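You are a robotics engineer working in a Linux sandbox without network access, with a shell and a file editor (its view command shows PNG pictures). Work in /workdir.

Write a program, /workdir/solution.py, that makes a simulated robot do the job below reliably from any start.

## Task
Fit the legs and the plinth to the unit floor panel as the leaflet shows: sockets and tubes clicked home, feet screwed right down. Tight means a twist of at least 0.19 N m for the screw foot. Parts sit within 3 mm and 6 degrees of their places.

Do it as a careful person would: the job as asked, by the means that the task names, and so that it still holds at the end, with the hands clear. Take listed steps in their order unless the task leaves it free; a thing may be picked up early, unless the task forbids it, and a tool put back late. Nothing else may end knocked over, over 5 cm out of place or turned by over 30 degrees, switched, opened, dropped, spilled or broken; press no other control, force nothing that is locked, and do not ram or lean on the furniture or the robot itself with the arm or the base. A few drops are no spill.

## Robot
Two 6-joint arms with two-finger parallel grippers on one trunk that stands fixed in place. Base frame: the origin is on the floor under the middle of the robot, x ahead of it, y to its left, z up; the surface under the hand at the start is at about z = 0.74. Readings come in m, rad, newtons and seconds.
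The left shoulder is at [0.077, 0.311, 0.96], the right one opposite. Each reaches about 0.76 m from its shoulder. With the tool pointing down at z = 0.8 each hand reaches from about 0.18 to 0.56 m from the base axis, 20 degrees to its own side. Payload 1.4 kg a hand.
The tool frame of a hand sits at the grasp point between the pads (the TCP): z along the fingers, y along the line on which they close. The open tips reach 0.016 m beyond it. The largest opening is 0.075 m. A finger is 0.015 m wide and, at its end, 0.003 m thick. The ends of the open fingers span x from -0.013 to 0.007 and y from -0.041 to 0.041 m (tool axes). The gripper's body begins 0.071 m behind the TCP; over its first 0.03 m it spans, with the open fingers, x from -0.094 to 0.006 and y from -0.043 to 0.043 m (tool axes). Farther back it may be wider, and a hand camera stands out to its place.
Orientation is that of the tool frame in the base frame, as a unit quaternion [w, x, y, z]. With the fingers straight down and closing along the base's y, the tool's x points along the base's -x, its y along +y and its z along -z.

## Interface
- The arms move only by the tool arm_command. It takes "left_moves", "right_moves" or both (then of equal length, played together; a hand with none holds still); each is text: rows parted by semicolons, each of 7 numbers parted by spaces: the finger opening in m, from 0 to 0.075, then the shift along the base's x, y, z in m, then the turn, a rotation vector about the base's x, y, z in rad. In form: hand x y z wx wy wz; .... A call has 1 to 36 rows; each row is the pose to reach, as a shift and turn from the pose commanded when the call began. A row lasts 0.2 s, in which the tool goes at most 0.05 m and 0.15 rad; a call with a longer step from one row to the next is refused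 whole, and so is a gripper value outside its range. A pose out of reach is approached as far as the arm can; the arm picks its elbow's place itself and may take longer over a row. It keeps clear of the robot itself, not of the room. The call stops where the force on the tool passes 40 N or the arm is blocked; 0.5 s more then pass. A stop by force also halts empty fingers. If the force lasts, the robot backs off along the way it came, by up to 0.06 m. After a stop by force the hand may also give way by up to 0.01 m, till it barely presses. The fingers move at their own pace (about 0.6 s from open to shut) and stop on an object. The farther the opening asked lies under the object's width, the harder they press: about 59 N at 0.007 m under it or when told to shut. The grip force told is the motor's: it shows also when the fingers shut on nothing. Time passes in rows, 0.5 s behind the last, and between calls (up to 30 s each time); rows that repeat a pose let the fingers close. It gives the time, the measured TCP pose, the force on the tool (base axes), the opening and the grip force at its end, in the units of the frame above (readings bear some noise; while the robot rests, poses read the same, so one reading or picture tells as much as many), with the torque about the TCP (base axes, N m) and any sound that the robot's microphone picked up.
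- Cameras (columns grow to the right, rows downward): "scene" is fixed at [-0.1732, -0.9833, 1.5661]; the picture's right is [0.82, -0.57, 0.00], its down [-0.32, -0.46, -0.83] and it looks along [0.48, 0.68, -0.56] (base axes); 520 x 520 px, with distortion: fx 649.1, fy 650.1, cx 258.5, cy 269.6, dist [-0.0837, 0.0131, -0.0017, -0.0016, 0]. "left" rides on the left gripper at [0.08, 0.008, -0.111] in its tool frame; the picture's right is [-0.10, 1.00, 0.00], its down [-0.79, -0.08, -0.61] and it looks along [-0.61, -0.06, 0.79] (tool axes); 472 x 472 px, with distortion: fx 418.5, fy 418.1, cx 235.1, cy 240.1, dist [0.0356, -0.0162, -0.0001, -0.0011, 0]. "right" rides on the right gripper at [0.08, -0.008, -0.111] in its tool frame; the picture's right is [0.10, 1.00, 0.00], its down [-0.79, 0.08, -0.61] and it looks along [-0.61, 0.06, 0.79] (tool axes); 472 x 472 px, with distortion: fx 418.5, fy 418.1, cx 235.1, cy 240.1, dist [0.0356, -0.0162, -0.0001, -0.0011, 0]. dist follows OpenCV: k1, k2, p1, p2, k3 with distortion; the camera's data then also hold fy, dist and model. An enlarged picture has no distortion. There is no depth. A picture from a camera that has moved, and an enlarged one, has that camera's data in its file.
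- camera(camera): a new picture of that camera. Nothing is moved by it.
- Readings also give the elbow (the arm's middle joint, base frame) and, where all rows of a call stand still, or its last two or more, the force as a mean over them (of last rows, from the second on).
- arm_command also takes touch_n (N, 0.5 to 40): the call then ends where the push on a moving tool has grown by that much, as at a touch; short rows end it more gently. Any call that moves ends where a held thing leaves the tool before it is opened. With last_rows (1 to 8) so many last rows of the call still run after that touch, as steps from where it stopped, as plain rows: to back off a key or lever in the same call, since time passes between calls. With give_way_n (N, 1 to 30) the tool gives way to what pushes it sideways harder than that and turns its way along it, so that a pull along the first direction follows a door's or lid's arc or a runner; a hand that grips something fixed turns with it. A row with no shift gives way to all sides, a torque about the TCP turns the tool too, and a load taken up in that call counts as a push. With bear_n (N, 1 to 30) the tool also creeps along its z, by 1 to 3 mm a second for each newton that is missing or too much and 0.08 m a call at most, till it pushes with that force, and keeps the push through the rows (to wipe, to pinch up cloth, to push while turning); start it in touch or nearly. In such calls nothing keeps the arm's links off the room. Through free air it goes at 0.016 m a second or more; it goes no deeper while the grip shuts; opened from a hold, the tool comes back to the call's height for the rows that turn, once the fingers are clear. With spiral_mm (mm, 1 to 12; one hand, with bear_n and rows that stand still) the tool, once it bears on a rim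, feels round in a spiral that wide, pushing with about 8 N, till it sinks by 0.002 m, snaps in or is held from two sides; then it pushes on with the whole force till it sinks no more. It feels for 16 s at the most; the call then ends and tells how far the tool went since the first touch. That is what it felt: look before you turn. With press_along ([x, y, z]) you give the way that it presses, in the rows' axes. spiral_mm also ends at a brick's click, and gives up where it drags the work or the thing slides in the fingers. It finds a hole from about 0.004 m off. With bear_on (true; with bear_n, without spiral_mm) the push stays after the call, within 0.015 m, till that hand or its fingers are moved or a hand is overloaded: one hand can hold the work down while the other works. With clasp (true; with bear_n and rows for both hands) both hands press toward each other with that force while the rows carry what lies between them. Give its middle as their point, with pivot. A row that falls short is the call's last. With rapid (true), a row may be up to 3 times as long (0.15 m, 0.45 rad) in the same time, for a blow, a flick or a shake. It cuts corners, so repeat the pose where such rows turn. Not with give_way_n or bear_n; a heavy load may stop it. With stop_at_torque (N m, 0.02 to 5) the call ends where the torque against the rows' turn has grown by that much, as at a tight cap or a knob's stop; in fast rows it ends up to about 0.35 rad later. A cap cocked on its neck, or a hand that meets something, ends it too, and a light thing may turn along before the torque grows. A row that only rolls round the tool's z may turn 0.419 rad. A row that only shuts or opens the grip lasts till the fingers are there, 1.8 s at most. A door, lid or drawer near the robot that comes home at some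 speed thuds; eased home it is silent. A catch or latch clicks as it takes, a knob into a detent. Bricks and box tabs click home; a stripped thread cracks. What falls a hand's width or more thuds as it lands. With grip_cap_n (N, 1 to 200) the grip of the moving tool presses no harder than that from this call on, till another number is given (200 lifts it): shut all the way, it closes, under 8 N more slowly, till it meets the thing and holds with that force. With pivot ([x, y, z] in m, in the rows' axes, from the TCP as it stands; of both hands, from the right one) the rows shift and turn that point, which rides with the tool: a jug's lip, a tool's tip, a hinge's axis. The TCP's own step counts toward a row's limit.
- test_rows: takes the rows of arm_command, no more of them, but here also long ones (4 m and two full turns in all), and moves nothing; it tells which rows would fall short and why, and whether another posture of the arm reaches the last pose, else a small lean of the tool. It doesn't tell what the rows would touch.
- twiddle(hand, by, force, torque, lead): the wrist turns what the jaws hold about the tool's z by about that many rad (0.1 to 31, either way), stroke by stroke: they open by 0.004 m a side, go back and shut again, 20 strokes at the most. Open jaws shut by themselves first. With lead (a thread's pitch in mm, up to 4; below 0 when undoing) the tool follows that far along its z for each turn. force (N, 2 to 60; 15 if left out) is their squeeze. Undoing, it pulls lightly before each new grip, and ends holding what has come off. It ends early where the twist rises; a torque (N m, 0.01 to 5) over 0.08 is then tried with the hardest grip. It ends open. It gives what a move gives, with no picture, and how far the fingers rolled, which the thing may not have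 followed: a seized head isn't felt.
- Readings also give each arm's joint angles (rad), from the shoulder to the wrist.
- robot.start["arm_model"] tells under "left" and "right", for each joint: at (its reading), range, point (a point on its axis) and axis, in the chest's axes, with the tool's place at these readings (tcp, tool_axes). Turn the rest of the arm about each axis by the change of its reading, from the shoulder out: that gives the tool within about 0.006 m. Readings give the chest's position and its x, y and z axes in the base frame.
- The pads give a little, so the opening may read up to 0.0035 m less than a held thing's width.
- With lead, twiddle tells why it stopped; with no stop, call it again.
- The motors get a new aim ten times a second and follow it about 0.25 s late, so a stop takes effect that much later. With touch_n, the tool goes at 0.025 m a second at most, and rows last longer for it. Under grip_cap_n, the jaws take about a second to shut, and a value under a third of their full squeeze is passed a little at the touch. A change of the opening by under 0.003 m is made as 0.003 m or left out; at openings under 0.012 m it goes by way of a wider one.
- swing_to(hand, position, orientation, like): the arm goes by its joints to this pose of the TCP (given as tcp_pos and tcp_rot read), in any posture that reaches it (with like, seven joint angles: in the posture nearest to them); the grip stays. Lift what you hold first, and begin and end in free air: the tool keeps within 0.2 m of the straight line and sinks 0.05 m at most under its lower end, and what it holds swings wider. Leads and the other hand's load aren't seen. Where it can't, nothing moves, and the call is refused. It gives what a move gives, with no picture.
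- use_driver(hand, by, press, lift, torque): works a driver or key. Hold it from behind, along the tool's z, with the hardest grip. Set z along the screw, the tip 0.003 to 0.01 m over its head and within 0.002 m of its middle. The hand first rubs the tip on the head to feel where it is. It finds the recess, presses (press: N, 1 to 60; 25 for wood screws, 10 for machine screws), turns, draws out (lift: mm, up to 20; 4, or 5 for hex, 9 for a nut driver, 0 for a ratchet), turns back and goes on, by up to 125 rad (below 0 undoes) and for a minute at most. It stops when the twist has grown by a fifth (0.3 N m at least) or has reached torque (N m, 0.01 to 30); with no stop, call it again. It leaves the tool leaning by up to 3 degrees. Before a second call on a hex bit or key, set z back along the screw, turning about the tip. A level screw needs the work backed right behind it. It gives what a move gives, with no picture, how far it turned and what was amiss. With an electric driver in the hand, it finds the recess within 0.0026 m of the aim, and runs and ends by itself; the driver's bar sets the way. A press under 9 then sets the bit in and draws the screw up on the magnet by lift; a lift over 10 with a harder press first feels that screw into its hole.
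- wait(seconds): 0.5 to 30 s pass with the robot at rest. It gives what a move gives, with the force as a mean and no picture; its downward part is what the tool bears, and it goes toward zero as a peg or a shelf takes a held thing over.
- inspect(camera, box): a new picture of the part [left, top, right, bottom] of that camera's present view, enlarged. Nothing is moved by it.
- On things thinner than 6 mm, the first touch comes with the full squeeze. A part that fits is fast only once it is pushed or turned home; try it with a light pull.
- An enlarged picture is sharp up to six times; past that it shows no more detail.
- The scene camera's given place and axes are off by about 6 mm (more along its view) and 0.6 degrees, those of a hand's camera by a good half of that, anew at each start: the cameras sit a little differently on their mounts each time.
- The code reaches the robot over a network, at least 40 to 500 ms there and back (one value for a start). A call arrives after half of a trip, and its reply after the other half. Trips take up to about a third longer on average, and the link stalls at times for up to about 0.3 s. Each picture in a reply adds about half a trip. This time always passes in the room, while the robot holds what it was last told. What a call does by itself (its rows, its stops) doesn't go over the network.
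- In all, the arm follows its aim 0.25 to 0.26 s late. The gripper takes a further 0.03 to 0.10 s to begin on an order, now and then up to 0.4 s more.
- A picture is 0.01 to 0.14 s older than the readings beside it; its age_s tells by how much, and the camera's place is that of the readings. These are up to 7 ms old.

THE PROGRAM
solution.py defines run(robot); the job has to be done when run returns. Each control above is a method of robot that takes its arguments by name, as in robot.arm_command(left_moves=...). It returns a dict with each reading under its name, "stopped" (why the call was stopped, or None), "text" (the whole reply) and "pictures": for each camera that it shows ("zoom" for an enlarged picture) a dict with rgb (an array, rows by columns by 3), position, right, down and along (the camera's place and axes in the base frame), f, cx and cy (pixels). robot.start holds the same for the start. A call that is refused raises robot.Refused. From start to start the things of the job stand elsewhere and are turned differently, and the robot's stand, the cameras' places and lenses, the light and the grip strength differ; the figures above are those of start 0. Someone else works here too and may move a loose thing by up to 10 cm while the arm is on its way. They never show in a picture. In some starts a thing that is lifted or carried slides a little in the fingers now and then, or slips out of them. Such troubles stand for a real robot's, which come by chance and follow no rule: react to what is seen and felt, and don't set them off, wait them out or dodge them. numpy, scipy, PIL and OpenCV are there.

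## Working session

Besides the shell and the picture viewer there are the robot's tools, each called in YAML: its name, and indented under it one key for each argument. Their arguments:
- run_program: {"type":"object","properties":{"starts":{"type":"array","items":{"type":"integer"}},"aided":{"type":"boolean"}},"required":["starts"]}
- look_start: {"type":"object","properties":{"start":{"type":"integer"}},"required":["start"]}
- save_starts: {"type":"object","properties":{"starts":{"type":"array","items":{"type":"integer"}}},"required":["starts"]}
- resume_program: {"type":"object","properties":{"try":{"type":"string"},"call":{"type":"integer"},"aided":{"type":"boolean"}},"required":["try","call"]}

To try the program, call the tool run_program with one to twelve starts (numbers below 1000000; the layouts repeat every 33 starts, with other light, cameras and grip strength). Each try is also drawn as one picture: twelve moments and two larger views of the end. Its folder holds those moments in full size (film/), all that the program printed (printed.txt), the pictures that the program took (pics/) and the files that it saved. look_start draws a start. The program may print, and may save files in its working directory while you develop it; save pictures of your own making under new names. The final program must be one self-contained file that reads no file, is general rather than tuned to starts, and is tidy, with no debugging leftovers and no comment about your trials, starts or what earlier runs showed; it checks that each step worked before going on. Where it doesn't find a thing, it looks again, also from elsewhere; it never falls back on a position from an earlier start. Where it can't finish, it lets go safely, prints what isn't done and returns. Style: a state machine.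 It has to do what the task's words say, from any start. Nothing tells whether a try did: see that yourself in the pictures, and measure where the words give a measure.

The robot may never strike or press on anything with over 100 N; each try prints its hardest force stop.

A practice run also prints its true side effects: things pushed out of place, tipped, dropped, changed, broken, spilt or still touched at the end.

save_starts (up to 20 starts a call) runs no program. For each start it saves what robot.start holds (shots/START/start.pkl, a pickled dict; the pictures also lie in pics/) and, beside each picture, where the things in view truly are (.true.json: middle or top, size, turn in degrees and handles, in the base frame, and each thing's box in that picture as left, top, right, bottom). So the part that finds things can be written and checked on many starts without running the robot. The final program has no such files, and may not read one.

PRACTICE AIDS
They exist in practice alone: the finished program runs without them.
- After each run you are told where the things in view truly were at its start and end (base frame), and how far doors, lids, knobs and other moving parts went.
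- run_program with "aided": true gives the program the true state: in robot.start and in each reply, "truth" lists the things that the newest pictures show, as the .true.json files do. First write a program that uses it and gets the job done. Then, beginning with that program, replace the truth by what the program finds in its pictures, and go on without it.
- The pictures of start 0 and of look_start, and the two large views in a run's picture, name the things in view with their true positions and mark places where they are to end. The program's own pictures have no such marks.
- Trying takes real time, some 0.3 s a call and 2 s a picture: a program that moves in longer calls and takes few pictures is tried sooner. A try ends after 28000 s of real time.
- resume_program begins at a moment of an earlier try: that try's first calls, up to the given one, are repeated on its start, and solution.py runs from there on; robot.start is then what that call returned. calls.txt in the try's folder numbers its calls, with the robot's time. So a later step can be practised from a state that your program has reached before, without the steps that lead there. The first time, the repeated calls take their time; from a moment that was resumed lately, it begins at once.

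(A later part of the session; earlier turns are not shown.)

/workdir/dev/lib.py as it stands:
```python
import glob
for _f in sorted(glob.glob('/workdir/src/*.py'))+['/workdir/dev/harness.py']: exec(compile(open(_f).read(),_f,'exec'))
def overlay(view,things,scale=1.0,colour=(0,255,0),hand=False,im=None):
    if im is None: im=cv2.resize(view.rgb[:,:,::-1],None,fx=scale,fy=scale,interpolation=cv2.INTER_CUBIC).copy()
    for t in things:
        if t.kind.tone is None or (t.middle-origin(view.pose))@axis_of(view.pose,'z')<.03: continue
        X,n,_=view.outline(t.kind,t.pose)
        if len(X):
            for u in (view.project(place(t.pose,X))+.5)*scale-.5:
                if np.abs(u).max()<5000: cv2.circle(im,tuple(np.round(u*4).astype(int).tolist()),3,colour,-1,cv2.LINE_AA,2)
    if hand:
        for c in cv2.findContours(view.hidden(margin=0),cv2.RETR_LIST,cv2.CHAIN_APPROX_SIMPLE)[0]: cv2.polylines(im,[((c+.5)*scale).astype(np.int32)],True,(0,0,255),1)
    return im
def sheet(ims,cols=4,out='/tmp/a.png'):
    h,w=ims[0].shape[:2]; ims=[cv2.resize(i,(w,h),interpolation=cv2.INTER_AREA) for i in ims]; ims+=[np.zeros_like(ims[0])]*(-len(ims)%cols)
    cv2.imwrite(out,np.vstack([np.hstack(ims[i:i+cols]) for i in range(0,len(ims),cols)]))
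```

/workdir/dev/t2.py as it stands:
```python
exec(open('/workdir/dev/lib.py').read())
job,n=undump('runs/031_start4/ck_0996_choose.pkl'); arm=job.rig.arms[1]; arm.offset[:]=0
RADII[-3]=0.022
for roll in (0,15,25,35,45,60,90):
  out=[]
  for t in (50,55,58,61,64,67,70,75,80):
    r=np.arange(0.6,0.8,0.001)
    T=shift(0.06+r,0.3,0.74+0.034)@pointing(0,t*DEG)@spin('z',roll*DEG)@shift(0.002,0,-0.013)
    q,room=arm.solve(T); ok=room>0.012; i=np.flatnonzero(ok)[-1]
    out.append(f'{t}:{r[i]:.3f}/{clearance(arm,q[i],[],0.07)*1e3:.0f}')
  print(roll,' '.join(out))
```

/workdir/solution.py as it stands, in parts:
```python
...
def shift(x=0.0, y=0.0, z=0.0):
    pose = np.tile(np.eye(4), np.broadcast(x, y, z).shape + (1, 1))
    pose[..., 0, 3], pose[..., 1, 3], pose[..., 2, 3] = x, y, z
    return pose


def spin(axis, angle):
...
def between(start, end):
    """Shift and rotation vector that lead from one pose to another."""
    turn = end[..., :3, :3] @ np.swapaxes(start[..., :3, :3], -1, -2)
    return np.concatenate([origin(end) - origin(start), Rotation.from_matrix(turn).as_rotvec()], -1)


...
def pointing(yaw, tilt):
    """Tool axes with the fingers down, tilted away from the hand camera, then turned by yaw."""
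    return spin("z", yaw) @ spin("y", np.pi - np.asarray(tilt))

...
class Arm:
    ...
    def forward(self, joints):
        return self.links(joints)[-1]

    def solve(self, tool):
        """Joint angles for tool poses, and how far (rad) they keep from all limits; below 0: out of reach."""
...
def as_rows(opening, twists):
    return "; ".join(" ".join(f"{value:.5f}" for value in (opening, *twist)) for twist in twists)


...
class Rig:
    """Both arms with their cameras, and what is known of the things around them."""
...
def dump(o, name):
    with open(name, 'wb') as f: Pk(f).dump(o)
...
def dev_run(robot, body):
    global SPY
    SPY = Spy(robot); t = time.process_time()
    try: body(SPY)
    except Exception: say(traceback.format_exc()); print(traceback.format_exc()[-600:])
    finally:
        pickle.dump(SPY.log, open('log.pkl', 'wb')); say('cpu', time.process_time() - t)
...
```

```bash
cd /workdir; cat src/70_handling.py src/75_screwing.py src/90_job.py
```

```text
# ---------------------------------------------------------------- taking and leaving a part

def relocate(rig, view, part):
    """Takes the part's pose from a close view."""
    others = in_front(rig.obstacles(part), view, part.middle)
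    fit = best_fit([view], part.kind, part.pose, freedom(part, 0.004), others)
    if part.kind is CLIP:
        turned = [Fit([view], CLIP, fit.pose @ spin("z", turn * DEG), freedom(part, 0.004), (10, 6, 3, 2), others)
                  for turn in range(20, 360, 20)]
        fit = max([fit] + turned, key=lambda other: other.matched + 6 * (other is fit))
    say("  relocate", part.kind.name, (between(part.pose, fit.pose) * 1e3).round(0), fit.matched, round(fit.share, 2))  # dev
    keep("relocate", view, [Thing(part.kind, fit.pose)])  # dev
    if fit.share < (0.45 if part.kind.tone == "black" else 0.3):
        raise Setback(f"the {part.kind.name} is not where it was", part.middle)
    part.pose = fit.pose


def sight_load(rig, arm):
    """Takes a picture, and from it how the load sits in the fingers."""
    view, load = rig.look(arm), arm.load
    others = [thing for thing in rig.things if thing.kind.tone == load.kind.tone]
    fit = best_fit([view], load.kind, view.tool @ load.pose, [0.002] * 3 + [0.02] * 3, others, origin(view.tool))
    say("  in hand", (between(view.tool @ load.pose, fit.pose) * 1e3).round(1), fit.matched, round(fit.share, 2))  # dev
    keep("hand", view, [Thing(load.kind, fit.pose)])  # dev
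    if fit.share > 0.3:
        load.pose = inverse(view.tool) @ fit.pose
    return view


def reach_for(rig, arm, tool):
    """Lowers the open hand to the pose, where it may brush something."""
    above = way_out(tool, LIFT)[0]
    for _ in range(3):
        rig.slide(arm, above)
        rig.settle(arm, above, 0.003)
        arm.push = np.zeros(6)
        rig.slide(arm, tool, step=0.007)
        rig.settle(arm, tool, 0.002)
        say("  reach", (between(tool, arm.tool) * 1e3).round(1))  # dev
        if norm(origin(tool) - origin(arm.tool)) < 0.0045:
            return
        rig.slide(arm, way_out(arm.tool, LIFT)[0], hold=0)
        arm.push = None
    raise Setback(f"something is in the {arm.name} hand's way", origin(tool))


def take(rig, move):
    """Picks the part up. Returns False, with the part left alone, if a close look calls for another plan."""
    arm, part = move.arm, move.part
    arm.opening = move.opening
    rig.travel(arm, arm.solve(way_out(part.pose @ move.grip, LIFT)[1])[0])
    view, planned = rig.look(arm), part.pose
    relocate(rig, view, part)
    change, tool = between(planned, part.pose), part.pose @ move.grip
    if (part.kind is TUBE and tell_ends(part, [view], rig.obstacles(part)) or norm(change[:3]) > 0.008
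            or norm(change[3:]) > 12 * DEG or arm.solve(tool)[1] < 0.005):
        return False
    reach_for(rig, arm, tool)
    rig.set_jaws({arm: 0.0}, grip_cap_n=int(move.squeeze))
    say("  shut", round(arm.width, 4), (between(tool, arm.tool) * 1e3).round(1), arm.force)  # dev
    if not move.width - 0.006 < arm.width < move.width + 0.004:
        let_go(rig, arm, move.opening, LIFT)
        raise Setback(f"the {part.kind.name} was missed", part.middle)
    aside = inverse(arm.tool) @ tool
    aside[1, 3] = 0.0
    rig.things.remove(part)
    arm.load, arm.held_width, part.pose = part, arm.width, aside @ inverse(move.grip)
    risen = moved(arm.tool, (LIFT + 0.005) * UP)
    rig.slide(arm, risen, hold=0)
    arm.push = None
    rig.slide(arm, way_out(risen, 0)[1])
    sight_load(rig, arm)
    return True


def drag(rig, arm, start, end):
    """Draws a thing along between the open fingers."""
    arm.opening = DRAG_OPENING
    rig.travel(arm, arm.solve(way_out(start, LIFT)[1])[0])
    reach_for(rig, arm, start)
    rig.slide(arm, end, step=0.003)
    let_go(rig, arm, DRAG_OPENING, LIFT)


def let_go(rig, arm, opening, rise):
    """Opens the fingers and draws the hand clear."""
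    arm.load = None
    rig.set_jaws({arm: opening}, grip_cap_n=FIRM)
    risen, out = way_out(arm.tool, rise)
    rig.slide(arm, risen, hold=0)
    arm.push = None
    rig.slide(arm, out)


def best_tool(rig, arm, poses, rise, fussy):
    """The easiest tool pose that puts the load at one of the poses, turned about its axis if it is round; or None."""
    turns = YAWS[:1] if arm.load.kind is CLIP else spin("z", np.arange(0, 360, 5) * DEG)
    tools = (np.reshape(poses, (-1, 1, 4, 4)) @ turns @ inverse(arm.load.pose)).reshape(-1, 4, 4)
    costs = effort(arm, tools, rise, rig.things, opening_for(arm.held_width), fussy, 0.2)
    return tools[np.argmin(costs)] if np.isfinite(costs).any() else None


def set_down(rig, arm, rest=None):
    """Leaves the load at a pose in which it rests; or else wherever and however that is easiest.

    If the fingers stand out below it, it is let go from a little higher.
    """
    part = arm.load
    anywhere = rests_at(part.kind, free_spots(rig.arms, rig.panel.pose, rig.things), (0,) + LEANING_RESTS[part.kind])
    for gap, rests in itertools.product((0, 0.004, 0.01), (rest, anywhere)):
        tool = None if rests is None else best_tool(rig, arm, shift(z=gap) @ np.reshape(rests, (-1, 4, 4)), LIFT, 1.0)
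        if tool is not None:
            break
    else:
        raise Setback(f"no place for the {part.kind.name}")
    rest = moved(tool @ part.pose, -gap * UP)
    rig.travel(arm, arm.solve(way_out(tool, LIFT)[1])[0])
    sight_load(rig, arm)
    tool = moved(rest, gap * UP) @ inverse(part.pose)
    rig.slide(arm, moved(tool, LIFT * UP), moved(tool, 0.01 * UP))
    arm.push = np.zeros(6)
    rig.slide(arm, moved(tool, -0.004 * UP), step=0.004)
    say("  down", (between(tool, arm.tool) * 1e3).round(1), arm.force)  # dev
    part.pose = moved(rest, (origin(arm.tool @ part.pose) - origin(rest)) * (1, 1, 0))
    if part.kind is FOOT and lean_of(rest) < 20 * DEG:
        part.pose = FOOT.resting(*origin(part.pose)[:2], place(rest, FOOT.corners)[:, 2].min())
    rig.things.append(part)
    let_go(rig, arm, opening_for(arm.held_width), LIFT)


def put_down_here(rig, arm):
    """Lowers the load onto whatever is below it, and lets go."""
    for _ in range(12):
        gap = clearance(arm, arm.joints, rig.obstacles(*rig.loose(PLINTH)), load=arm.load)
        if gap < 0.002 or rig.slide(arm, moved(arm.tool, -gap * UP), step=0.006)["stopped"]:
            break
    let_go(rig, arm, opening_for(arm.held_width), LIFT)
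# ---------------------------------------------------------------- screwing a foot down

TIGHT = 0.19
WRIST_FRICTION = 0.17


def plan_strokes(rig, foot):
    """The arm, the grip and the number of steps of YAWS by which it can turn the foot clockwise from there."""
    grips = GRIPS[FOOT][0]
    styles = np.flatnonzero(lean_of(grips[0] @ spin("x", np.pi)) < 46 * DEG)
    able = Station(rig.arms, foot, rig.obstacles(foot), "rest").taking[..., styles] < 2.0
    runs = np.cumprod([np.roll(able, k, 1) for k in range(20)], 0).sum(0) - 1
    merit = np.log(np.maximum(runs, 0.01)) - 2 * lean_of(grips[0, styles] @ spin("x", np.pi)) ** 2
    hand, turn, style = np.unravel_index(np.argmax(merit), merit.shape)
    if runs[hand, turn, style] < 1:
        raise Setback("the foot cannot be reached for turning")
    return rig.arms[hand], grips[turn, styles[style]], runs[hand, turn, style] * 10 * DEG


def swivel(rig, arm, part, grip, start, end, pace, **options):
    """Takes the hand round the part's axis. Returns the angle reached, and whether the twist stopped it."""
    angles = np.linspace(start, end, int(abs(end - start) / pace) + 2)[1:]
    reply = rig.move({arm: arm.solve(part.pose @ spin("z", angles) @ grip)[0]}, **options)
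    if "crack" in reply["text"]:
        print("a thread cracked")
    reached = end + wrapped(heading(inverse(part.pose) @ arm.tool @ inverse(grip)) - end)
    return reached, bool(reply["stopped"])


def try_twist(rig, arm, foot, grip, start):
    """Leans on the foot by small turns, for as long as it offers resistance. Returns the angle reached."""
    angle = start
    for ahead in np.arange(2, 20, 1.5):
        angle = swivel(rig, arm, foot, grip, angle, start - ahead * DEG, 2 * DEG)[0]
        foot.home = arm.torque[2] > WRIST_FRICTION + 1.5 * TIGHT
        say("  check", arm.torque, round(-angle / DEG, 1), foot.home)  # dev
        if foot.home or ahead > 3 and arm.torque[2] < WRIST_FRICTION + 0.02:
            break
    return angle


def turn_on(rig, arm, foot, grip, stroke):
    """One stroke with the foot held, slow toward the end of the thread. Returns the angle reached."""
    free, angle = 2 * np.pi * (THREAD_LENGTH / THREAD_PITCH - 0.12) - foot.turned, 0.0
    while angle > 10 * DEG - stroke and not foot.home:
        fast = free + angle > 10 * DEG
        end, pace, limit = (min(stroke, free), 7 * DEG, 0.5) if fast else (min(stroke, 12 * DEG - angle), 2.5 * DEG, 0.25)
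        before, (angle, stopped) = angle, swivel(rig, arm, foot, grip, angle, -end, pace, stop_at_torque=limit)
        say("  stroke", round(-angle / DEG), "of", round(foot.turned / DEG), stopped, arm.torque, ((origin(arm.tool @ inverse(grip)) - origin(foot.pose)) * 1e3).round(1))  # dev
        if stopped or arm.torque[2] > WRIST_FRICTION + 0.05:
            angle = try_twist(rig, arm, foot, grip, angle)
        if angle > before - DEG:
            break
    return angle


def screw_down(rig, foot):
    """Turns the foot stroke by stroke until it resists with more than the twist asked for. Returns the arm used."""
    arm, grip, stroke = plan_strokes(rig, foot)
    say("  strokes", arm.name, round(stroke / DEG), "tilt", round(lean_of(grip @ spin("x", np.pi)) / DEG))  # dev
    arm.opening = OPEN
    rig.travel(arm, arm.solve(way_out(foot.pose @ grip, LIFT)[1])[0])
    view, tube = rig.look(arm), rig.fitted(TUBE, foot.seat[1])[0]
    fit = best_fit([view], FOOT, foot.pose, [0.003, 0.003, 0.0007, 0.002, 0.002, 0],
                   [thing for thing in rig.obstacles(foot, tube) if thing.kind.tone == "black"])
    say("  foot", (between(foot.pose, fit.pose) * 1e3).round(1), fit.matched, round(fit.share, 2))  # dev
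    keep("foot", view, [Thing(FOOT, fit.pose)])  # dev
    if fit.share > 0.45:
        rig.place_panel(moved(rig.panel.pose, origin(fit.pose) - origin(foot.pose)))
    reach_for(rig, arm, foot.pose @ grip)
    while not foot.home:
        rig.settle(arm, foot.pose @ grip, 0.0025)
        arm.push = np.zeros(6)
        rig.set_jaws({arm: 0.0})
        if arm.width < 0.02:
            rig.things.remove(foot)
            let_go(rig, arm, OPEN, LIFT)
            raise Setback("the foot is not in its tube", tube.middle)
        if abs(arm.width - 0.0535) > 0.004 or foot.turned > 4 * np.pi * THREAD_LENGTH / THREAD_PITCH:
            let_go(rig, arm, OPEN, LIFT)
            raise Setback("the foot does not screw down")
        arm.push = np.r_[-3 * UP, np.cross(origin(foot.pose) - origin(arm.tool), -3 * UP)]
        angle = turn_on(rig, arm, foot, grip, stroke - 6 * DEG)
        foot.turned -= angle
        left = max(THREAD_LENGTH - THREAD_PITCH * foot.turned / (2 * np.pi), 0) * (not foot.home)
        foot.pose[2, 3] = rig.seat(*foot.seat)[2, 3] + left
        rig.set_jaws({arm: OPEN})
        arm.push = None
        if not foot.home:
            swivel(rig, arm, foot, grip, angle, 0.0, 7 * DEG)
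    rig.slide(arm, *way_out(arm.tool, LIFT))
    return arm
# ---------------------------------------------------------------- the job

STEPS = [(kind, hole) for kind, count in ((SOCKET, 4), (TUBE, 4), (CLIP, 2), (FOOT, 4), (PLINTH, 1)) for hole in range(count)]
CLOSING = ["finish", "release", "withdraw", "report"]
MOST_PLANS, MOST_SETBACKS, MOST_NUDGES = 16, 9, 4


class Job:
    """A state machine: each state is a method that returns the name of the next."""

    def __init__(self, robot):
        self.rig = Rig(robot)
        self.state, self.step, self.nudges = "calibrate", STEPS[0], 0
        self.move = self.dragging = self.carry = self.doubtful = None
        self.views, self.plans, self.setbacks = [], dict.fromkeys(STEPS, 0), dict.fromkeys(STEPS, 0)

    def advance(self):
        try:
            self.state = getattr(self, self.state)()
        except (Setback, self.rig.robot.Refused, ValueError, IndexError) as setback:
            print(f"{self.state}: {setback}")
            say("SETBACK", self.state, setback, "" if isinstance(setback, Setback) else traceback.format_exc())  # dev
            if getattr(setback, "where", None) is not None:
                self.doubtful = setback.where
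            self.setbacks[self.step] += 1
            if self.state in CLOSING:
                self.state = CLOSING[CLOSING.index(self.state) + 1]
            else:
                self.state = "recover" if self.setbacks[self.step] < MOST_SETBACKS else "finish"

    def undone(self):
        return [step for step in STEPS if not any(part.home for part in self.rig.fitted(*step))]

    def calibrate(self):
        rig, unseen = self.rig, [Thing(UNSEEN, shift()), Thing(UNSEEN_WALL, shift())]
        rig.things, self.views = rig.things[:1] + unseen, []
        for arm in rig.arms:
            arm.opening = 0.012
            views = rig.sweep(arm)
            rig.balance(arm.name, views)
            self.views += views
        table = Map(0.005, TABLE + 0.018)
        panel = moved(table.match(table.wood(self.views), PANEL.pieces[0].half[:2], np.arange(0, 180, 4) * DEG)[1], table.height * UP)
        points = origin(panel) + np.column_stack(grid((-0.03, 0.02), (-0.05, 0, 0.05), [0]))
        for arm in rig.arms[::-1]:
            self.views += rig.tour(arm, varied(viewpoints(arm, points, (0.26, 0.42), rig.things, 3000, margin=0.012), 12))
        panel, errors = calibrate(rig.arms, self.views, panel)
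        say("calibrated", origin(panel).round(3), round(heading(panel) / DEG), len(errors), np.percentile(errors, [50, 90]).round(1))  # dev
        rig.panel = Thing(PANEL, panel)
        rig.things = rig.obstacles(*unseen) + [rig.panel, Thing(ROOM, shift(*origin(rig.panel.pose)[:2], TABLE))]
        self.table = (origin(rig.panel.pose)[:2] + (0.07, 0), (0.27, 0.64))
        return "survey"

    def survey(self):
        rig, unseen = self.rig, Thing(UNSEEN, shift())
        area = self.table if self.doubtful is None else (self.doubtful[:2], (0.17, 0.17))
        spots = Map(0.04, TABLE + 0.018, area[0], np.array(area[1]) - 0.02).points.reshape(-1, 3)
        rig.things.append(unseen)
        try:
            views = self.views + rig.cover(spots, self.views, 4, rig.arms)
        finally:
            rig.things.remove(unseen)
        former = [thing for thing in rig.things if thing.kind.tone not in (None, "wood") and not thing.seat
                  and np.all(np.abs(thing.middle[:2] - area[0]) < np.array(area[1]) - 0.04)]
        rig.things = rig.obstacles(*former) + (find_boards(views, area, rig.panel.pose) if self.views else [])
        wanted = {kind: sum(step[0] is kind for step in STEPS) - sum(thing.kind is kind for thing in rig.things) for kind, _ in STEPS}
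        found = find_things(views, area, rig.things, wanted, former, self.doubtful)
        for tube in (thing for thing in found if thing.kind is TUBE):
            tell_ends(tube, views, [thing for thing in found if thing is not tube])
        say("survey", len(views), sum(wanted.values()) - len(found), "missing", [(thing.kind.name, round(lean_of(thing.pose) / DEG)) for thing in found])  # dev
        if KEEP and sum(wanted.values()) > len(found): dump((views, area, rig.things, wanted, found), f"survey_{SPY.n:04d}.pkl")  # dev
        rig.things += found
        self.views, self.doubtful = [], None
        return "choose"

    def choose(self):
        rig = self.rig
        if not self.undone():
            return "finish"
        self.step = kind, hole = self.undone()[0]
        self.plans[self.step] += 1
        if self.plans[self.step] > MOST_PLANS:
            return "finish"
        if rig.fitted(kind, hole):
            return "screw"
        if not rig.loose(kind):
            raise Setback(f"no {kind.name} is in sight")
        if kind is PLINTH:
            return "check_clips"
        task = (rig.arms, rig.loose(kind), rig.seat(kind, hole), rig.panel.pose, rig.things)
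        self.move = plan_move(*task, "source")
        self.dragging = None if self.move or kind is not TUBE else plan_drag(rig.arms, rig.loose(kind), rig.things)
        if self.dragging:
            return "drag"
        self.move = self.move or plan_move(*task, "cramped source")
        if not self.move:
            raise Setback(f"no {kind.name} can be brought to its seat")
        say("MOVE", kind.name, hole, self.move.arm.name, self.move.part.middle.round(2), round(lean_of(self.move.part.pose) / DEG), "tilt", round(lean_of(self.move.part.pose @ self.move.grip @ spin("x", np.pi)) / DEG), "final" if self.move.final else ("rest", origin(self.move.goal).round(2), round(lean_of(self.move.goal) / DEG)), round(self.move.cost, 1))  # dev
        return "take"

    def drag(self):
        say("DRAG", self.dragging[0].name, origin(self.dragging[1]).round(3), origin(self.dragging[2]).round(3))  # dev
        drag(self.rig, *self.dragging)
        self.doubtful = origin(self.dragging[-1])
        return "survey"

    def take(self):
        if not take(self.rig, self.move):
            return "choose"
        return "insert" if self.move.final else "set_down"

    def set_down(self):
        set_down(self.rig, self.move.arm, None if self.move.final else self.move.goal)
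        return "choose"

    def insert(self):
        rig, arm, (kind, hole) = self.rig, self.move.arm, self.step
        tool = best_tool(rig, arm, rig.seat(kind, hole), SEATS[kind][1] + HOVER, FUSSY)
        if tool is None:
            return "set_down"
        say("  fitting tilt", round(lean_of(tool @ spin("x", np.pi)) / DEG))  # dev
        fitting = Fitting(rig, arm, hole, tool)
        fitting.feel_in()
        fitting.send_home()
        return "choose"

    def screw(self):
        arm = screw_down(self.rig, self.rig.fitted(*self.step)[0])
        self.rig.find_panel([arm])
        verdict(self.rig, arm, self.rig.fitted(*self.step)[0])  # dev
        return "choose"

    def check_clips(self):
        rig = self.rig
        for clip in rig.fitted(CLIP):
            sight_clip(rig, clip)
        look_at_plinth(rig, rig.loose(PLINTH)[0])
        return "take_plinth" if abs(worst_turn(rig)) < CLIP_LEEWAY or blocks_clips(rig, rig.loose(PLINTH)[0]) else "turn_clip"

    def turn_clip(self):
        turn_clip(self.rig, max(self.rig.fitted(CLIP), key=lambda clip: abs(turn_of(self.rig, clip))))
        return "choose"

    def take_plinth(self):
        plinth = self.rig.loose(PLINTH)[0]
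        self.carry = plan_carry(self.rig, plinth)
        say("CARRY", describe(self.carry))  # dev
        self.carry.take(plinth)
        if self.carry.final:
            return "hang_plinth"
        self.carry.lower(self.carry.goal)
        return "choose"

    def hang_plinth(self):
        self.carry.stand(self.carry.hang())
        self.nudges = 0
        return "check_plinth"

    def check_plinth(self):
        rig, plinth = self.rig, self.carry.plinth
        misses = np.array([sight_pin(rig, hole, plinth)[1] for hole in (0, 1)])
        plinth.pose = rig.seat(PLINTH, 0) @ shift(*misses.mean(0))
        for clip in rig.fitted(CLIP):
            clip.pose = rig.seat(*clip.seat) @ spin("z", -misses[clip.seat[1], 0] / EYE[0, 1])
            sight_clip(rig, clip)
        if norm(misses - eye_offsets(rig)).max() > 0.0075 or np.abs(misses[:, 1]).max() > 0.0045 or self.nudges > MOST_NUDGES:
            raise Setback("the plinth is not at its seat with its pins in the eyes", plinth.middle)
        if abs(misses[:, 0].mean()) > 0.0016 + 0.0002 * self.nudges:
            return "nudge_plinth"
        plinth.seat, plinth.home = self.step, True
        return "choose"

    def nudge_plinth(self):
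        self.nudges += 1
        set_straight(self.rig, self.carry.plinth)
        return "check_plinth"

    def recover(self):
        rig = self.rig
        if not rig.panel:
            return "calibrate"
        holders = [arm for arm in rig.arms if arm.load]
        again = self.setbacks[self.step] % 3 > 0
        if holders and holders[0].load.kind is PLINTH:
            if again and self.carry.final and len(holders) == len(self.carry.grips):
                return "hang_plinth"
            self.empty_hands()
            return "recover"
        for arm in rig.arms:
            rig.back_off(arm)
        rig.find_panel([arm for arm in rig.arms if not arm.load])
        if holders and again and self.move.final:
            return "insert"
        self.empty_hands()
        return "choose" if holders else "survey"

    def empty_hands(self):
        for arm in self.rig.arms:
            if arm.load and arm.load.kind is PLINTH:
                self.carry.lower(parking(self.rig) if self.carry.final else self.carry.goal)
            elif arm.load:
                set_down(self.rig, arm)

    def finish(self):
        self.empty_hands()
        return "withdraw"

    def release(self):
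        for arm in self.rig.arms:
            if arm.load:
                put_down_here(self.rig, arm)
        return "withdraw"

    def withdraw(self):
        for arm in self.rig.arms:
            self.rig.back_off(arm)
        for arm in self.rig.arms:
            self.rig.park(arm)
        return "report"

    def report(self):
        names = [f"{kind.name} {hole + 1}" for kind, hole in self.undone()]
        print("not done: " + ", ".join(names) if names else "legs and plinth are fitted")
        say("END", names[:1], sum(self.setbacks.values()), "setbacks")  # dev
        return "done"


def run(robot):
    job = Job(robot)
    while job.state != "done":
        job.advance()
```

```bash
cd /workdir; cat /tmp/t2.py; cat dev/s.sh dev/lg.py; python3 /tmp/t2.py | tail -40
```

```text
exec(open('/workdir/dev/lib.py').read())
import glob
seen=set()
for f in sorted(glob.glob('runs/0[34]*/log.pkl')):
    if "robot's body" not in open(f.replace('log.pkl','trace.txt')).read(): continue
    L=pickle.load(open(f,'rb')); last={}
    for i,(name,kw,d) in enumerate(L):
        for h in ('left','right'):
            if h+'_joint angles' in d: last[h]=d
        if "robot's body" in d['text']:
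            h='right' if 'right hand out' in d['text'] else 'left'; o='left' if h=='right' else 'right'
            key=(f,h,tuple(np.round(np.array(d[h+'_tcp_pos'])/0.03)))
            if key in seen: continue
            seen.add(key)
            q=d[h+'_tcp_rot']; R=Rotation.from_quat(q[1:]+q[:1]).as_matrix(); p=np.array(d[h+'_tcp_pos'])
            print(f[5:16],i+1,h[0],'tcp',p.round(3),'cam',(p+R@[0.092,0,-0.126]).round(3),'motor',(p+R@[-0.044,0,-0.166]).round(3),'body',(p+R@[-0.094,0,-0.086]).round(3),'elbow',np.round(d[h+'_elbow'],2),'oth',np.round(last[o][o+'_tcp_pos'],2))
#!/bin/bash
# s.sh run_start from to [grep -v pattern]
awk -v a=$2 -v b=$3 '{n=substr($1,2)+0} n>=a&&n<=b' /workdir/runs/$1/trace.txt | grep -Ev "${4:-XXXX}" | cut -c1-${W:-125}
# lg.py run_start from to [thing] [text width]: the calls
import pickle,sys,numpy as np,re
np.set_printoptions(precision=3,suppress=True,linewidth=200)
L=pickle.load(open(f'/workdir/runs/{sys.argv[1]}/log.pkl','rb'))
n0=int(re.match(r'\[(\d+)',open(f'/workdir/runs/{sys.argv[1]}/trace.txt').readlines()[-1]).group(1))-len(L)
last=None
for i in range(int(sys.argv[2]),int(sys.argv[3])+1):
    name,kw,d=L[i-1-n0]; h='left' if 'left_moves' in kw or kw.get('camera')=='left' else 'right'
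    rows=kw.get(h+'_moves','').split(';')
    if name=='inspect': print(i,'look',kw['camera'])
    else: print(i,h,len(rows),np.array(d[h+'_tcp_pos']),d[h+'_force'],d[h+'_gripper_width'],d['stopped'] or '',' '.join(l for l in d['text'].split('\n') if not l.startswith(('left_','right_','chest','clock','left joints','right joints')))[:int(sys.argv[5]) if len(sys.argv)>5 else 100])
    if len(sys.argv)>4 and d.get('truth'):
        t=[(t['centre'],t['yaw'],t['tilt']) for t in d['truth'] if sys.argv[4] in t['name']]
        if t!=last: print('    ',t)
        last=t
031_start1/ 678 r tcp [0.105 0.201 0.901] cam [-0.027  0.187  0.984] motor [0.077 0.115 1.047] body [0.153 0.127 0.993] elbow [ 0.07 -0.16  1.19] oth [0.25 0.39 1.03]
031_start11 440 l tcp [0.068 0.144 0.889] cam [-0.071  0.175  0.953] motor [0.032 0.197 1.048] body [0.113 0.176 1.003] elbow [0.1  0.45 1.15] oth [ 0.25 -0.39  1.02]
031_start15 426 l tcp [0.16  0.247 0.925] cam [0.076 0.146 1.007] motor [0.178 0.2   1.089] body [0.225 0.26  1.034] elbow [0.   0.35 1.2 ] oth [ 0.24 -0.38  1.02]
032_start29 298 r tcp [ 0.16  -0.271  0.95 ] cam [ 0.071 -0.283  1.078] motor [ 0.206 -0.266  1.115] body [ 0.254 -0.259  1.035] elbow [-0.04 -0.32  1.19] oth [0.25 0.38 1.03]
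032_start29 498 r tcp [ 0.094 -0.194  0.892] cam [-0.05  -0.191  0.953] motor [ 0.042 -0.134  1.044] body [ 0.126 -0.138  1.002] elbow [ 0.06 -0.33  1.22] oth [0.24 0.38 1.02]
032_start29 500 r tcp [ 0.097 -0.198  0.893] cam [-0.046 -0.192  0.955] motor [ 0.048 -0.134  1.044] body [ 0.131 -0.14   1.001] elbow [ 0.06 -0.33  1.22] oth [0.24 0.38 1.02]
035_start3/ 1244 r tcp [ 0.184 -0.223  0.925] cam [ 0.07  -0.139  0.992] motor [ 0.144 -0.208  1.091] body [ 0.211 -0.256  1.045] elbow [-0.03 -0.4   1.17] oth [0.26 0.38 1.02]
039_start45 191 r tcp [ 0.184 -0.438  0.876] cam [ 0.13 -0.41  1.02] motor [ 0.252 -0.483  1.027] body [ 0.279 -0.496  0.937] elbow [ 0.1  -0.34  1.22] oth [0.53 0.1  0.84]
046_start95 367 r tcp [ 0.07  -0.169  0.904] cam [-0.079 -0.164  0.952] motor [ 0.008 -0.148  1.063] body [ 0.095 -0.152  1.028] elbow [ 0.08 -0.35  1.21] oth [0.25 0.39 1.02]
049_start38 392 r tcp [0.231 0.196 0.778] cam [0.155 0.263 0.896] motor [0.252 0.172 0.947] body [0.294 0.135 0.871] elbow [ 0.16 -0.06  1.07] oth [0.25 0.4  1.02]
049_start38 457 r tcp [0.229 0.193 0.773] cam [0.152 0.26  0.891] motor [0.25  0.171 0.942] body [0.292 0.134 0.866] elbow [ 0.16 -0.06  1.07] oth [0.26 0.4  1.02]
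049_start38 560 l tcp [0.154 0.247 0.929] cam [0.102 0.328 1.052] motor [0.218 0.255 1.088] body [0.244 0.208 1.01 ] elbow [-0.01  0.32  1.21] oth [ 0.26 -0.4   1.03]
049_start38 652 r tcp [0.058 0.095 0.895] cam [ 0.036 -0.042  0.966] motor [0.094 0.05  1.057] body [0.104 0.13  1.008] elbow [ 0.07 -0.22  1.22] oth [0.25 0.4  1.02]
049_start44 1067 l tcp [ 0.175 -0.023  0.884] cam [0.06  0.077 0.922] motor [0.121 0.027 1.04 ] body [ 0.189 -0.032  1.011] elbow [0.06 0.28 1.22] oth [ 0.25 -0.39  1.02]
049_start46 353 r tcp [ 0.248 -0.365  0.794] cam [ 0.128 -0.454  0.84 ] motor [ 0.205 -0.413  0.953] body [ 0.275 -0.361  0.918] elbow [ 0.07 -0.31  1.22] oth [0.25 0.39 1.02]
049_start46 362 r tcp [ 0.249 -0.36   0.796] cam [ 0.131 -0.45   0.844] motor [ 0.209 -0.41   0.955] body [ 0.278 -0.356  0.919] elbow [ 0.07 -0.31  1.22] oth [0.25 0.39 1.02]
049_start57 328 r tcp [0.219 0.18  0.786] cam [0.345 0.093 0.815] motor [0.282 0.128 0.937] body [0.207 0.181 0.913] elbow [ 0.17 -0.09  1.11] oth [0.25 0.4  1.02]
049_start57 391 l tcp [0.158 0.26  0.946] cam [0.083 0.314 1.072] motor [0.217 0.283 1.106] body [0.257 0.251 1.027] elbow [-0.03  0.31  1.2 ] oth [ 0.26 -0.39  1.02]
049_start57 522 r tcp [0.221 0.175 0.802] cam [0.339 0.091 0.86 ] motor [0.261 0.142 0.966] body [0.192 0.192 0.925] elbow [ 0.16 -0.09  1.11] oth [0.25 0.39 1.02]
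```

```bash
cd /workdir; cat dev/build.sh; cat dev/harness.py; cat dev/x41.py; cat dev/lib.py; cat src/10_geometry.py
```

```text
#!/bin/bash
# usage: build.sh final | build.sh [experiment.py ...]   (env CK=checkpoint, STOP=python expr)
cd /workdir
if [ "$1" = final ]; then python3 - <<'P'
import glob
t='\n\n'.join(open(f).read() for f in sorted(glob.glob('src/*.py')))
open('solution.py','w').write(''.join(l for l in t.splitlines(True) if not l.rstrip().endswith('# dev')))
P
else (for f in src/*.py; do cat $f; echo; done; cat dev/harness.py; echo "CK='$CK'; STOP='''${STOP:-False}'''; KEEP=${KEEP:-True}"; for f in "$@"; do cat dev/$f; done) > solution.py; fi
python3 -m py_compile solution.py

# ================================================================ DEV HARNESS
import pickle, time, os, sys, traceback
np.set_printoptions(precision=4, suppress=True, linewidth=170)
class Spy:
    def __init__(s, robot):
        s.r = robot; s.start = robot.start; s.Refused = robot.Refused; s.log = []; s.truth = robot.start.get('truth'); s.clock = robot.start.get('clock', 0); s.n0 = 0; s.pics = 0
    def __getattr__(s, name):
        if name.startswith('__'): raise AttributeError(name)
        def call(**kw):
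            r = getattr(s.r, name)(**kw)
            d = {k: v for k, v in r.items() if k != 'pictures'}
            s.log.append((name, kw, d)); s.clock = r.get('clock', s.clock); s.reply = r
            if r.get('truth'): s.truth = r['truth']
            if r.get('stopped') or 'out of reach' in r['text'] or 'heard' in r['text']:
                say('  !', name, r.get('stopped'), '|', ' '.join(l for l in r['text'].split('\n') if not l.startswith(('left_', 'right_', 'chest', 'clock', 'left joints', 'right joints')))[:300])
            return r
        return call
    @property
    def n(s): return s.n0 + len(s.log)
SPY = None
def say(*a):
    if SPY is None: return print(*a)
    line = f'[{SPY.n} {SPY.clock:.0f}s] ' + ' '.join(f'{x:.4f}' if isinstance(x, (float, np.floating)) else str(x) for x in a)
    with open('trace.txt', 'a') as f: f.write(line + '\n')
class Pk(pickle.Pickler):
    def persistent_id(s, o):
        if isinstance(o, Spy): return ('spy',)
        if isinstance(o, np.ndarray) and o.dtype == np.uint8 and o.size > 1e5:
            import hashlib; h = hashlib.md5(o.tobytes()).hexdigest(); f = f'/workdir/cache/{h}.png'
            if not os.path.exists(f): cv2.imwrite(f, o)
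            return ('im', f)
        if isinstance(o, type) and o.__name__ in globals() and globals()[o.__name__] is o: return ('g', o.__name__)
        if isinstance(o, Kind):
            for k, v in globals().items():
                if v is o: return ('g', k)
class Un(pickle.Unpickler):
    def persistent_load(s, p): return SPY if p[0] == 'spy' else cv2.imread(p[1], -1) if p[0] == 'im' else globals().get(p[1], Drum)
def dump(o, name):
    with open(name, 'wb') as f: Pk(f).dump(o)
def undump(name):
    with open(name, 'rb') as f: return Un(f).load()
def dev_run(robot, body):
    global SPY
    SPY = Spy(robot); t = time.process_time()
    try: body(SPY)
    except Exception: say(traceback.format_exc()); print(traceback.format_exc()[-600:])
    finally:
        pickle.dump(SPY.log, open('log.pkl', 'wb')); say('cpu', time.process_time() - t)
def true_things(truth, name): return [t for t in truth if name in t['name']]
HOLDER_ = HOLDER
def things_from_truth(truth, panel):
    tp = true_things(truth, 'panel')[0]
    M = panel @ inverse(shift(*tp['centre'][:2], 0.758) @ spin('z', tp['yaw'] * DEG)); out = []
    for t in truth:
        kind = {'leg socket': SOCKET, 'leg tube': TUBE, 'screw foot': FOOT, 'plinth clip': CLIP, 'short navy plinth': PLINTH, 'leg parts holder': HOLDER_}.get(t['name'])
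        if kind is None: continue
        T = M @ shift(*t['centre']) @ spin('z', t['yaw'] * DEG) @ spin('y', t['tilt'] * DEG) @ shift(*-kind.middle)
        out.append(Thing(kind, T))
    return out

KEEP = False
def keep(name, view, things):
    if SPY is not None and KEEP: dump((view, things), f'v_{SPY.n:04d}_{name}.pkl')
def verdict(rig, arm, part):
    if not SPY.truth: return
    rig.look(arm); tp = true_things(SPY.truth, 'panel')
    if tp: SPY.tp = tp[0]
    tp = getattr(SPY, 'tp', None)
    if tp is None: return
    P = shift(*tp['centre'][:2], 0.758) @ spin('z', tp['yaw'] * DEG); want = place(inverse(rig.panel.pose), part.middle[None])[0]
    c = [(norm(place(inverse(P), np.array([t['centre']]))[0] - want), t) for t in SPY.truth if part.kind.name in t['name']]
    if c:
        t = min(c, key=lambda a: a[0])[1]; say('  TRUE', t['name'], ((place(inverse(P), np.array([t['centre']]))[0] - want) * 1e3).round(1), 'yaw', round(t['yaw'] - tp['yaw']), 'tilt', t['tilt'], 'panel', tp['centre'][:2], tp['yaw'])
def truly(carry, label):
    if not SPY.truth: return
    seen = []
    for arm in carry.rig.arms:
        carry.rig.look(arm); seen += SPY.truth
    tp = (true_things(seen, 'panel') or [SPY.tp])[0]; P = inverse(shift(*tp['centre'][:2], 0.758) @ spin('z', tp['yaw'] * DEG))
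    at = lambda t: place(P, np.array([t['centre']]))[0] * 1e3
    out = {('clip', int(at(t)[0] > 0)) if 'clip' in t['name'] else ('a', 0): t for t in true_things(seen, 'plinth') if 'stand' not in t['name']}
    say('  TRULY', label, *[f"| clip{k[1]} z{at(t)[2]-32:.0f} yaw {t['yaw']-tp['yaw']:.0f} tilt {t['tilt']}" if k[0] == 'clip' else f"{(at(t)-(0,95.3,60)).round(1)} tilt {t['tilt']}" for k, t in sorted(out.items(), key=lambda a: a[0])])
def describe(c):
    sk = lambda g: f"{np.degrees(np.arcsin(abs(g[0,1]))):.0f}"
    return ' | '.join(f"{a.name} x{g[0][0,3]:.2f} h{g[0][2,3]:.3f} t{lean_of(g[0]@spin('x',np.pi))/DEG:.0f} m{sk(g[0])}>{sk(g[-1])} blind{blindness(a,g[-1]):.1f}" for a, (_, g, _) in c.holds.items()) + f' cost {c.cost:.1f} z{c.way[0,2,3]:.2f} {"final" if c.final else "rest"}'
def job_body(robot):
    if CK:
        mine = os.path.basename(os.getcwd()).split('_')[1]
        job, robot.n0 = undump('/workdir/runs/' + [c for c in CK.split() if mine + '/' in c][0])
        job.setbacks = dict.fromkeys(STEPS, 0); job.plans = dict.fromkeys(STEPS, 0); job.nudges = 0
    else: job = Job(robot)
    job_loop(job, robot)
def job_loop(job, robot):
    while job.state != 'done':
        if job.state in ('choose', 'survey', 'recover', 'hang_plinth', 'check_plinth'): dump((job, robot.n), f'ck_{robot.n:04d}_{job.state}.pkl')
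        if eval(STOP): break
        job.advance()
def run(robot): dev_run(robot, job_body)
def rim(r, tilt):
    rolls = np.array([-90, 90]) * DEG
    return (YAWS[:, None] @ shift(-r, 0, 0.0332) @ pointing(0, tilt * DEG) @ spin("z", rolls) @ shift(0.003, 0, -0.016)).reshape(-1, 4, 4)
def body(robot):
    mine = os.path.basename(os.getcwd()).split('_')[1]
    job, robot.n0 = undump('/workdir/runs/' + [c for c in CK.split() if mine + '/' in c][0]); rig = job.rig
    for foot in sorted(rig.loose(FOOT), key=lambda f: -min(norm(f.middle - a.base) for a in rig.arms)):
        if lean_of(foot.pose) > 0.1: continue
        for r, tilt, cap in TRIALS:
            best = (np.inf,)
            for arm in rig.arms:
                G = rim(r, tilt); c = effort(arm, foot.pose @ G, LIFT, rig.things, 0.0355)
                if c.min() < best[0]: best = (c.min(), arm, G[np.argmin(c)])
            if best[0] == np.inf: continue
            _, arm, grip = best; part = foot
            say('TRIAL', arm.name, foot.middle, r, tilt, cap)
            try:
                arm.opening = 0.0355
                rig.travel(arm, arm.solve(way_out(part.pose @ grip, LIFT)[1])[0])
                relocate(rig, rig.look(arm), part)
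                tool = part.pose @ grip
                reach_for(rig, arm, tool)
                def state(tag):
                    v = rig.look(arm); keep('pinch', v, [Thing(FOOT, part.pose)])
                    t = [(t['centre'], t['tilt']) for t in true_things(SPY.truth, 'foot') if norm(np.array(t['centre']) - part.middle) < 0.06]
                    say('   ', tag, arm.width, t); return t
                pass
                rig.set_jaws({arm: 0.0}, grip_cap_n=cap); state('capped')
                at = arm.tool
                rig.slide(arm, moved(at, 0.02 * UP), step=0.005)
                rig.slide(arm, way_out(arm.tool, 0)[1]); rig.slide(arm, moved(at, 0.02 * UP)); state('back')
                if arm.width > 0.008:
                    rig.slide(arm, moved(at, -0.002 * UP - 0.006 * axis_of(at, 'z') * (1, 1, 0)), step=0.005)
                rig.set_jaws({arm: 0.0355}, grip_cap_n=200)
                let_go(rig, arm, 0.0355, LIFT)
                t = state('left')
                if not t or t[0][1] > 5: break
            except Setback as e:
                say('SETBACK', e); arm.push = None; break
def run(robot): dev_run(robot, body)
TRIALS = [(0.011, 72, 4), (0.011, 78, 4), (0.008, 72, 4), (0.011, 66, 4)]
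import glob
for _f in sorted(glob.glob('/workdir/src/*.py'))+['/workdir/dev/harness.py']: exec(compile(open(_f).read(),_f,'exec'))
def overlay(view,things,scale=1.0,colour=(0,255,0),hand=False,im=None):
    if im is None: im=cv2.resize(view.rgb[:,:,::-1],None,fx=scale,fy=scale,interpolation=cv2.INTER_CUBIC).copy()
    for t in things:
        if t.kind.tone is None or (t.middle-origin(view.pose))@axis_of(view.pose,'z')<.03: continue
        X,n,_=view.outline(t.kind,t.pose)
        if len(X):
            for u in (view.project(place(t.pose,X))+.5)*scale-.5:
                if np.abs(u).max()<5000: cv2.circle(im,tuple(np.round(u*4).astype(int).tolist()),3,colour,-1,cv2.LINE_AA,2)
    if hand:
        for c in cv2.findContours(view.hidden(margin=0),cv2.RETR_LIST,cv2.CHAIN_APPROX_SIMPLE)[0]: cv2.polylines(im,[((c+.5)*scale).astype(np.int32)],True,(0,0,255),1)
    return im
def sheet(ims,cols=4,out='/tmp/a.png'):
    h,w=ims[0].shape[:2]; ims=[cv2.resize(i,(w,h),interpolation=cv2.INTER_AREA) for i in ims]; ims+=[np.zeros_like(ims[0])]*(-len(ims)%cols)
    cv2.imwrite(out,np.vstack([np.hstack(ims[i:i+cols]) for i in range(0,len(ims),cols)]))
# ---------------------------------------------------------------- poses (4 x 4, singly or stacked)

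def shift(x=0.0, y=0.0, z=0.0):
    pose = np.tile(np.eye(4), np.broadcast(x, y, z).shape + (1, 1))
    pose[..., 0, 3], pose[..., 1, 3], pose[..., 2, 3] = x, y, z
    return pose


def spin(axis, angle):
    i, j = {"x": (1, 2), "y": (2, 0), "z": (0, 1)}[axis]
    pose = np.tile(np.eye(4), np.shape(angle) + (1, 1))
    pose[..., i, i] = pose[..., j, j] = np.cos(angle)
    pose[..., j, i] = np.sin(angle)
    pose[..., i, j] = -np.sin(angle)
    return pose


def inverse(pose):
    return np.linalg.inv(pose)


def place(pose, points):
    return points @ np.swapaxes(pose[..., :3, :3], -1, -2) + pose[..., None, :3, 3]


def origin(pose):
    return pose[..., :3, 3]


def axis_of(pose, axis):
    return pose[..., :3, "xyz".index(axis)]


def heading(pose):
    return np.arctan2(pose[..., 1, 0], pose[..., 0, 0])


def lean_of(pose):
    return np.arccos(np.clip(pose[..., 2, 2], -1, 1))


def moved(pose, by):
    pose = pose.copy()
    pose[..., :3, 3] += by
    return pose


def twisted(pose, twist, pivot):
    """The pose turned about the pivot by twist[3:] and shifted by twist[:3]."""
    turn = Rotation.from_rotvec(twist[3:]).as_matrix()
    change = shift(*(pivot + twist[:3] - turn @ pivot))
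    change[:3, :3] = turn
    return change @ pose


def between(start, end):
    """Shift and rotation vector that lead from one pose to another."""
    turn = end[..., :3, :3] @ np.swapaxes(start[..., :3, :3], -1, -2)
    return np.concatenate([origin(end) - origin(start), Rotation.from_matrix(turn).as_rotvec()], -1)


def blend(start, end, shares):
    """Poses at these shares of the straight way from start to end."""
    twist = between(start, end)
    return np.array([twisted(start, twist * share, origin(start)) for share in shares])


def glide(start, end, step=0.01):
    """Poses in steps along that way, without the start."""
    twist = between(start, end)
    count = int(max(norm(twist[:3]), 0.25 * norm(twist[3:])) / step) + 1
    return blend(start, end, np.arange(1, count + 1) / count)


def norm(vectors):
    return np.linalg.norm(vectors, axis=-1)


def unit(vectors):
    return vectors / (norm(vectors)[..., None] + 1e-12)


def wrapped(angle):
    return (angle + np.pi) % (2 * np.pi) - np.pi


def grid(*values):
    return [v.ravel() for v in np.meshgrid(*values, indexing="ij")]


def pointing(yaw, tilt):
    """Tool axes with the fingers down, tilted away from the hand camera, then turned by yaw."""
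    return spin("z", yaw) @ spin("y", np.pi - np.asarray(tilt))
```

```bash
cd /workdir; python3 dev/lg.py 049_start57 322 335 x 420; python3 dev/lg.py 049_start38 390 393 x 420; grep -l test_rows runs/*/calls.txt | head
```

```text
322 left 6 [0.439 0.156 0.886] [-0.3, -0.8, -2.8] 0.053  
     []
323 look left
324 left 13 [0.251 0.396 1.023] [3.3, 0.8, 2.1] 0.053  
325 right 31 [0.235 0.169 0.823] [-4.6, -8.6, 0.5] 0.054  
326 look right
327 right 6 [0.219 0.18  0.786] [-0.2, -0.2, 1.6] 0.054  
328 right 5 [0.219 0.18  0.786] [0.0, -0.9, 3.3] 0.054  right hand out of reach, approached as far as the arm can: row 1 (row 1: the arm would meet the robot's body; short by 0.008 m and 0.0 rad)
329 right 3 [0.219 0.18  0.786] [1.1, 0.1, 2.2] 0.054  right hand out of reach, approached as far as the arm can: row 1 (row 1: the arm would meet the robot's body; short by 0.039 m and 0.052 rad)
330 right 3 [0.219 0.18  0.786] [0.5, -0.3, 1.6] 0.054  right hand out of reach, approached as far as the arm can: row 1 (row 1: the arm would meet the robot's body; short by 0.039 m and 0.052 rad)
331 right 3 [0.219 0.18  0.786] [1.2, 0.1, 2.9] 0.054  right hand out of reach, approached as far as the arm can: row 1 (row 1: the arm would meet the robot's body; short by 0.039 m and 0.052 rad)
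332 right 2 [0.215 0.174 0.788] [1.1, 0.4, -3.9] 0.054  
333 right 4 [0.217 0.173 0.767] [-4.8, -6.8, 1.2] 0.054  
334 right 3 [0.219 0.178 0.788] [3.9, 6.2, -1.4] 0.054  
335 right 6 [0.219 0.177 0.774] [-0.8, 1.1, 2.1] 0.054  right hand out of reach, approached as far as the arm can: row 3 (row 3: the arm would meet the robot's body; short by 0.006 m and 0.0 rad)
390 look right
     []
391 right 6 [0.231 0.197 0.781] [-1.2, -2.0, 2.0] 0.0626  
392 right 5 [0.231 0.196 0.778] [-0.5, -1.2, 1.6] 0.0626  right hand out of reach, approached as far as the arm can: row 1 (row 1: the arm would meet the robot's body; short by 0.005 m and 0.017 rad)
393 right 3 [0.232 0.196 0.777] [-0.4, 1.1, 1.7] 0.0626  right hand out of reach, approached as far as the arm can: row 1 (row 1: the arm would meet the robot's body; short by 0.035 m and 0.035 rad)
```

```bash
cd /workdir; cat > dev/x42.py <<'E'
import re
def body(robot):
    rig = Rig(robot); rng = np.random.default_rng(1); out = []
    for k in range(1300):
        arm = rig.arms[k % 2]
        while True:
            p = np.r_[rng.uniform(0.05, 0.33), rng.uniform(-0.65, 0.65), rng.choice([rng.uniform(0.755, 0.85), rng.uniform(0.755, 1.05)])]
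            bearing = np.arctan2(*(p - arm.base)[1::-1])
            tool = shift(*p) @ pointing(bearing + rng.uniform(-1, 1), rng.uniform(-0.6, 0.9)) @ spin('z', rng.uniform(-2, 2))
            q, room = arm.solve(tool)
            if room > 0.03: break
        path = np.linspace(arm.read, q, 37)
        tools = arm.forward(path)
        try: r = robot.r.test_rows(**{arm.name + '_moves': as_rows(0.05, between(tools[0], tools[1:]))})['text']
        except robot.Refused as e: r = 'REFUSED ' + str(e)
        out.append((arm.name, path, r))
    pickle.dump(out, open('keepout.pkl', 'wb'))
    for o in out[:6]: print(o[2][:500])
def run(robot): dev_run(robot, body)
E
cp solution.py /tmp/sol_049.py; dev/build.sh x42.py
```

```text
(no output)
```

run_program:
  starts: [57]
  aided: true

```text
start 57: the program ran to its end; ended at 301 s after 1300 calls; force stops 0; side effects: none; picture: runs/050_start57/film.png
truly, at the start (base frame, m): unit floor panel middle [0.395, 0.05, 0.749], turned -90.0 degrees; plinth clip middle [0.332, -0.356, 0.748], turned 90.0 degrees; short navy plinth middle [0.652, 0.123, 0.8], turned -90.0 degrees; leg tube middle [0.22, 0.173, 0.756], turned 143.0 degrees; screw foot middle [0.53, 0.432, 0.76], turned 144.0 degrees; leg socket middle [0.381, -0.171, 0.768], turned -90.0 degrees; leg tube middle [0.252, -0.112, 0.756], turned -75.0 degrees; screw foot middle [0.503, -0.354, 0.76], turned -94.0 degrees; leg socket middle [0.381, 0.271, 0.768], turned -90.0 degrees; leg tube middle [0.275, 0.294, 0.756], turned 150.0 degrees; screw foot middle [0.591, 0.2, 0.76], turned 93.0 degrees; leg socket middle [0.381, -0.259, 0.768], turned -90.0 degrees; leg tube middle [0.252, -0.242, 0.756], turned 152.0 degrees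; screw foot middle [0.604, -0.072, 0.76], turned -94.0 degrees; leg parts holder middle [0.425, -0.215, 0.751], turned -90.0 degrees; leg parts holder middle [0.425, 0.315, 0.751], turned -90.0 degrees
truly, at the end (base frame, m): unit floor panel middle [0.395, 0.05, 0.749], turned -90.0 degrees; plinth clip middle [0.332, -0.356, 0.748], turned 90.0 degrees; short navy plinth middle [0.652, 0.123, 0.8], turned -90.0 degrees; leg tube middle [0.22, 0.173, 0.756], turned 143.0 degrees; screw foot middle [0.53, 0.432, 0.76], turned 144.0 degrees; leg socket middle [0.381, -0.171, 0.768], turned -90.0 degrees; leg tube middle [0.252, -0.112, 0.756], turned -75.0 degrees; screw foot middle [0.503, -0.354, 0.76], turned -94.0 degrees; leg socket middle [0.381, 0.271, 0.768], turned -90.0 degrees; leg tube middle [0.275, 0.294, 0.756], turned 150.0 degrees; screw foot middle [0.591, 0.2, 0.76], turned 93.0 degrees; leg socket middle [0.381, -0.259, 0.768], turned -90.0 degrees; leg tube middle [0.252, -0.242, 0.756], turned 152.0 degrees; screw foot middle [0.604, -0.072, 0.76], turned -94.0 degrees; leg parts holder middle [0.425, -0.215, 0.751], turned -90.0 degrees; leg parts holder middle [0.425, 0.315, 0.751], turned -90.0 degrees
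every row is in reach
left hand would fall short: row 33, 34, 35, 36 (row 33: the arm would meet the robot's body; short by 0.007 m and 0.035 rad; no clear posture reaches the last pose from here; it does with the tool turned by [-0.175, 0.419, -0.279] rad about the base axes)
every row is in reach
every row is in reach
every row is in reach
left hand would fall short: row 22, 23, 24, 25, 26, 27, 28, 29, 30, 31, 32, 33, 34, 35, 36 (row 22: the arm would meet the robot's body; short by 0.005 m and 0.017 rad; no clear posture reaches the last pose from here)
```

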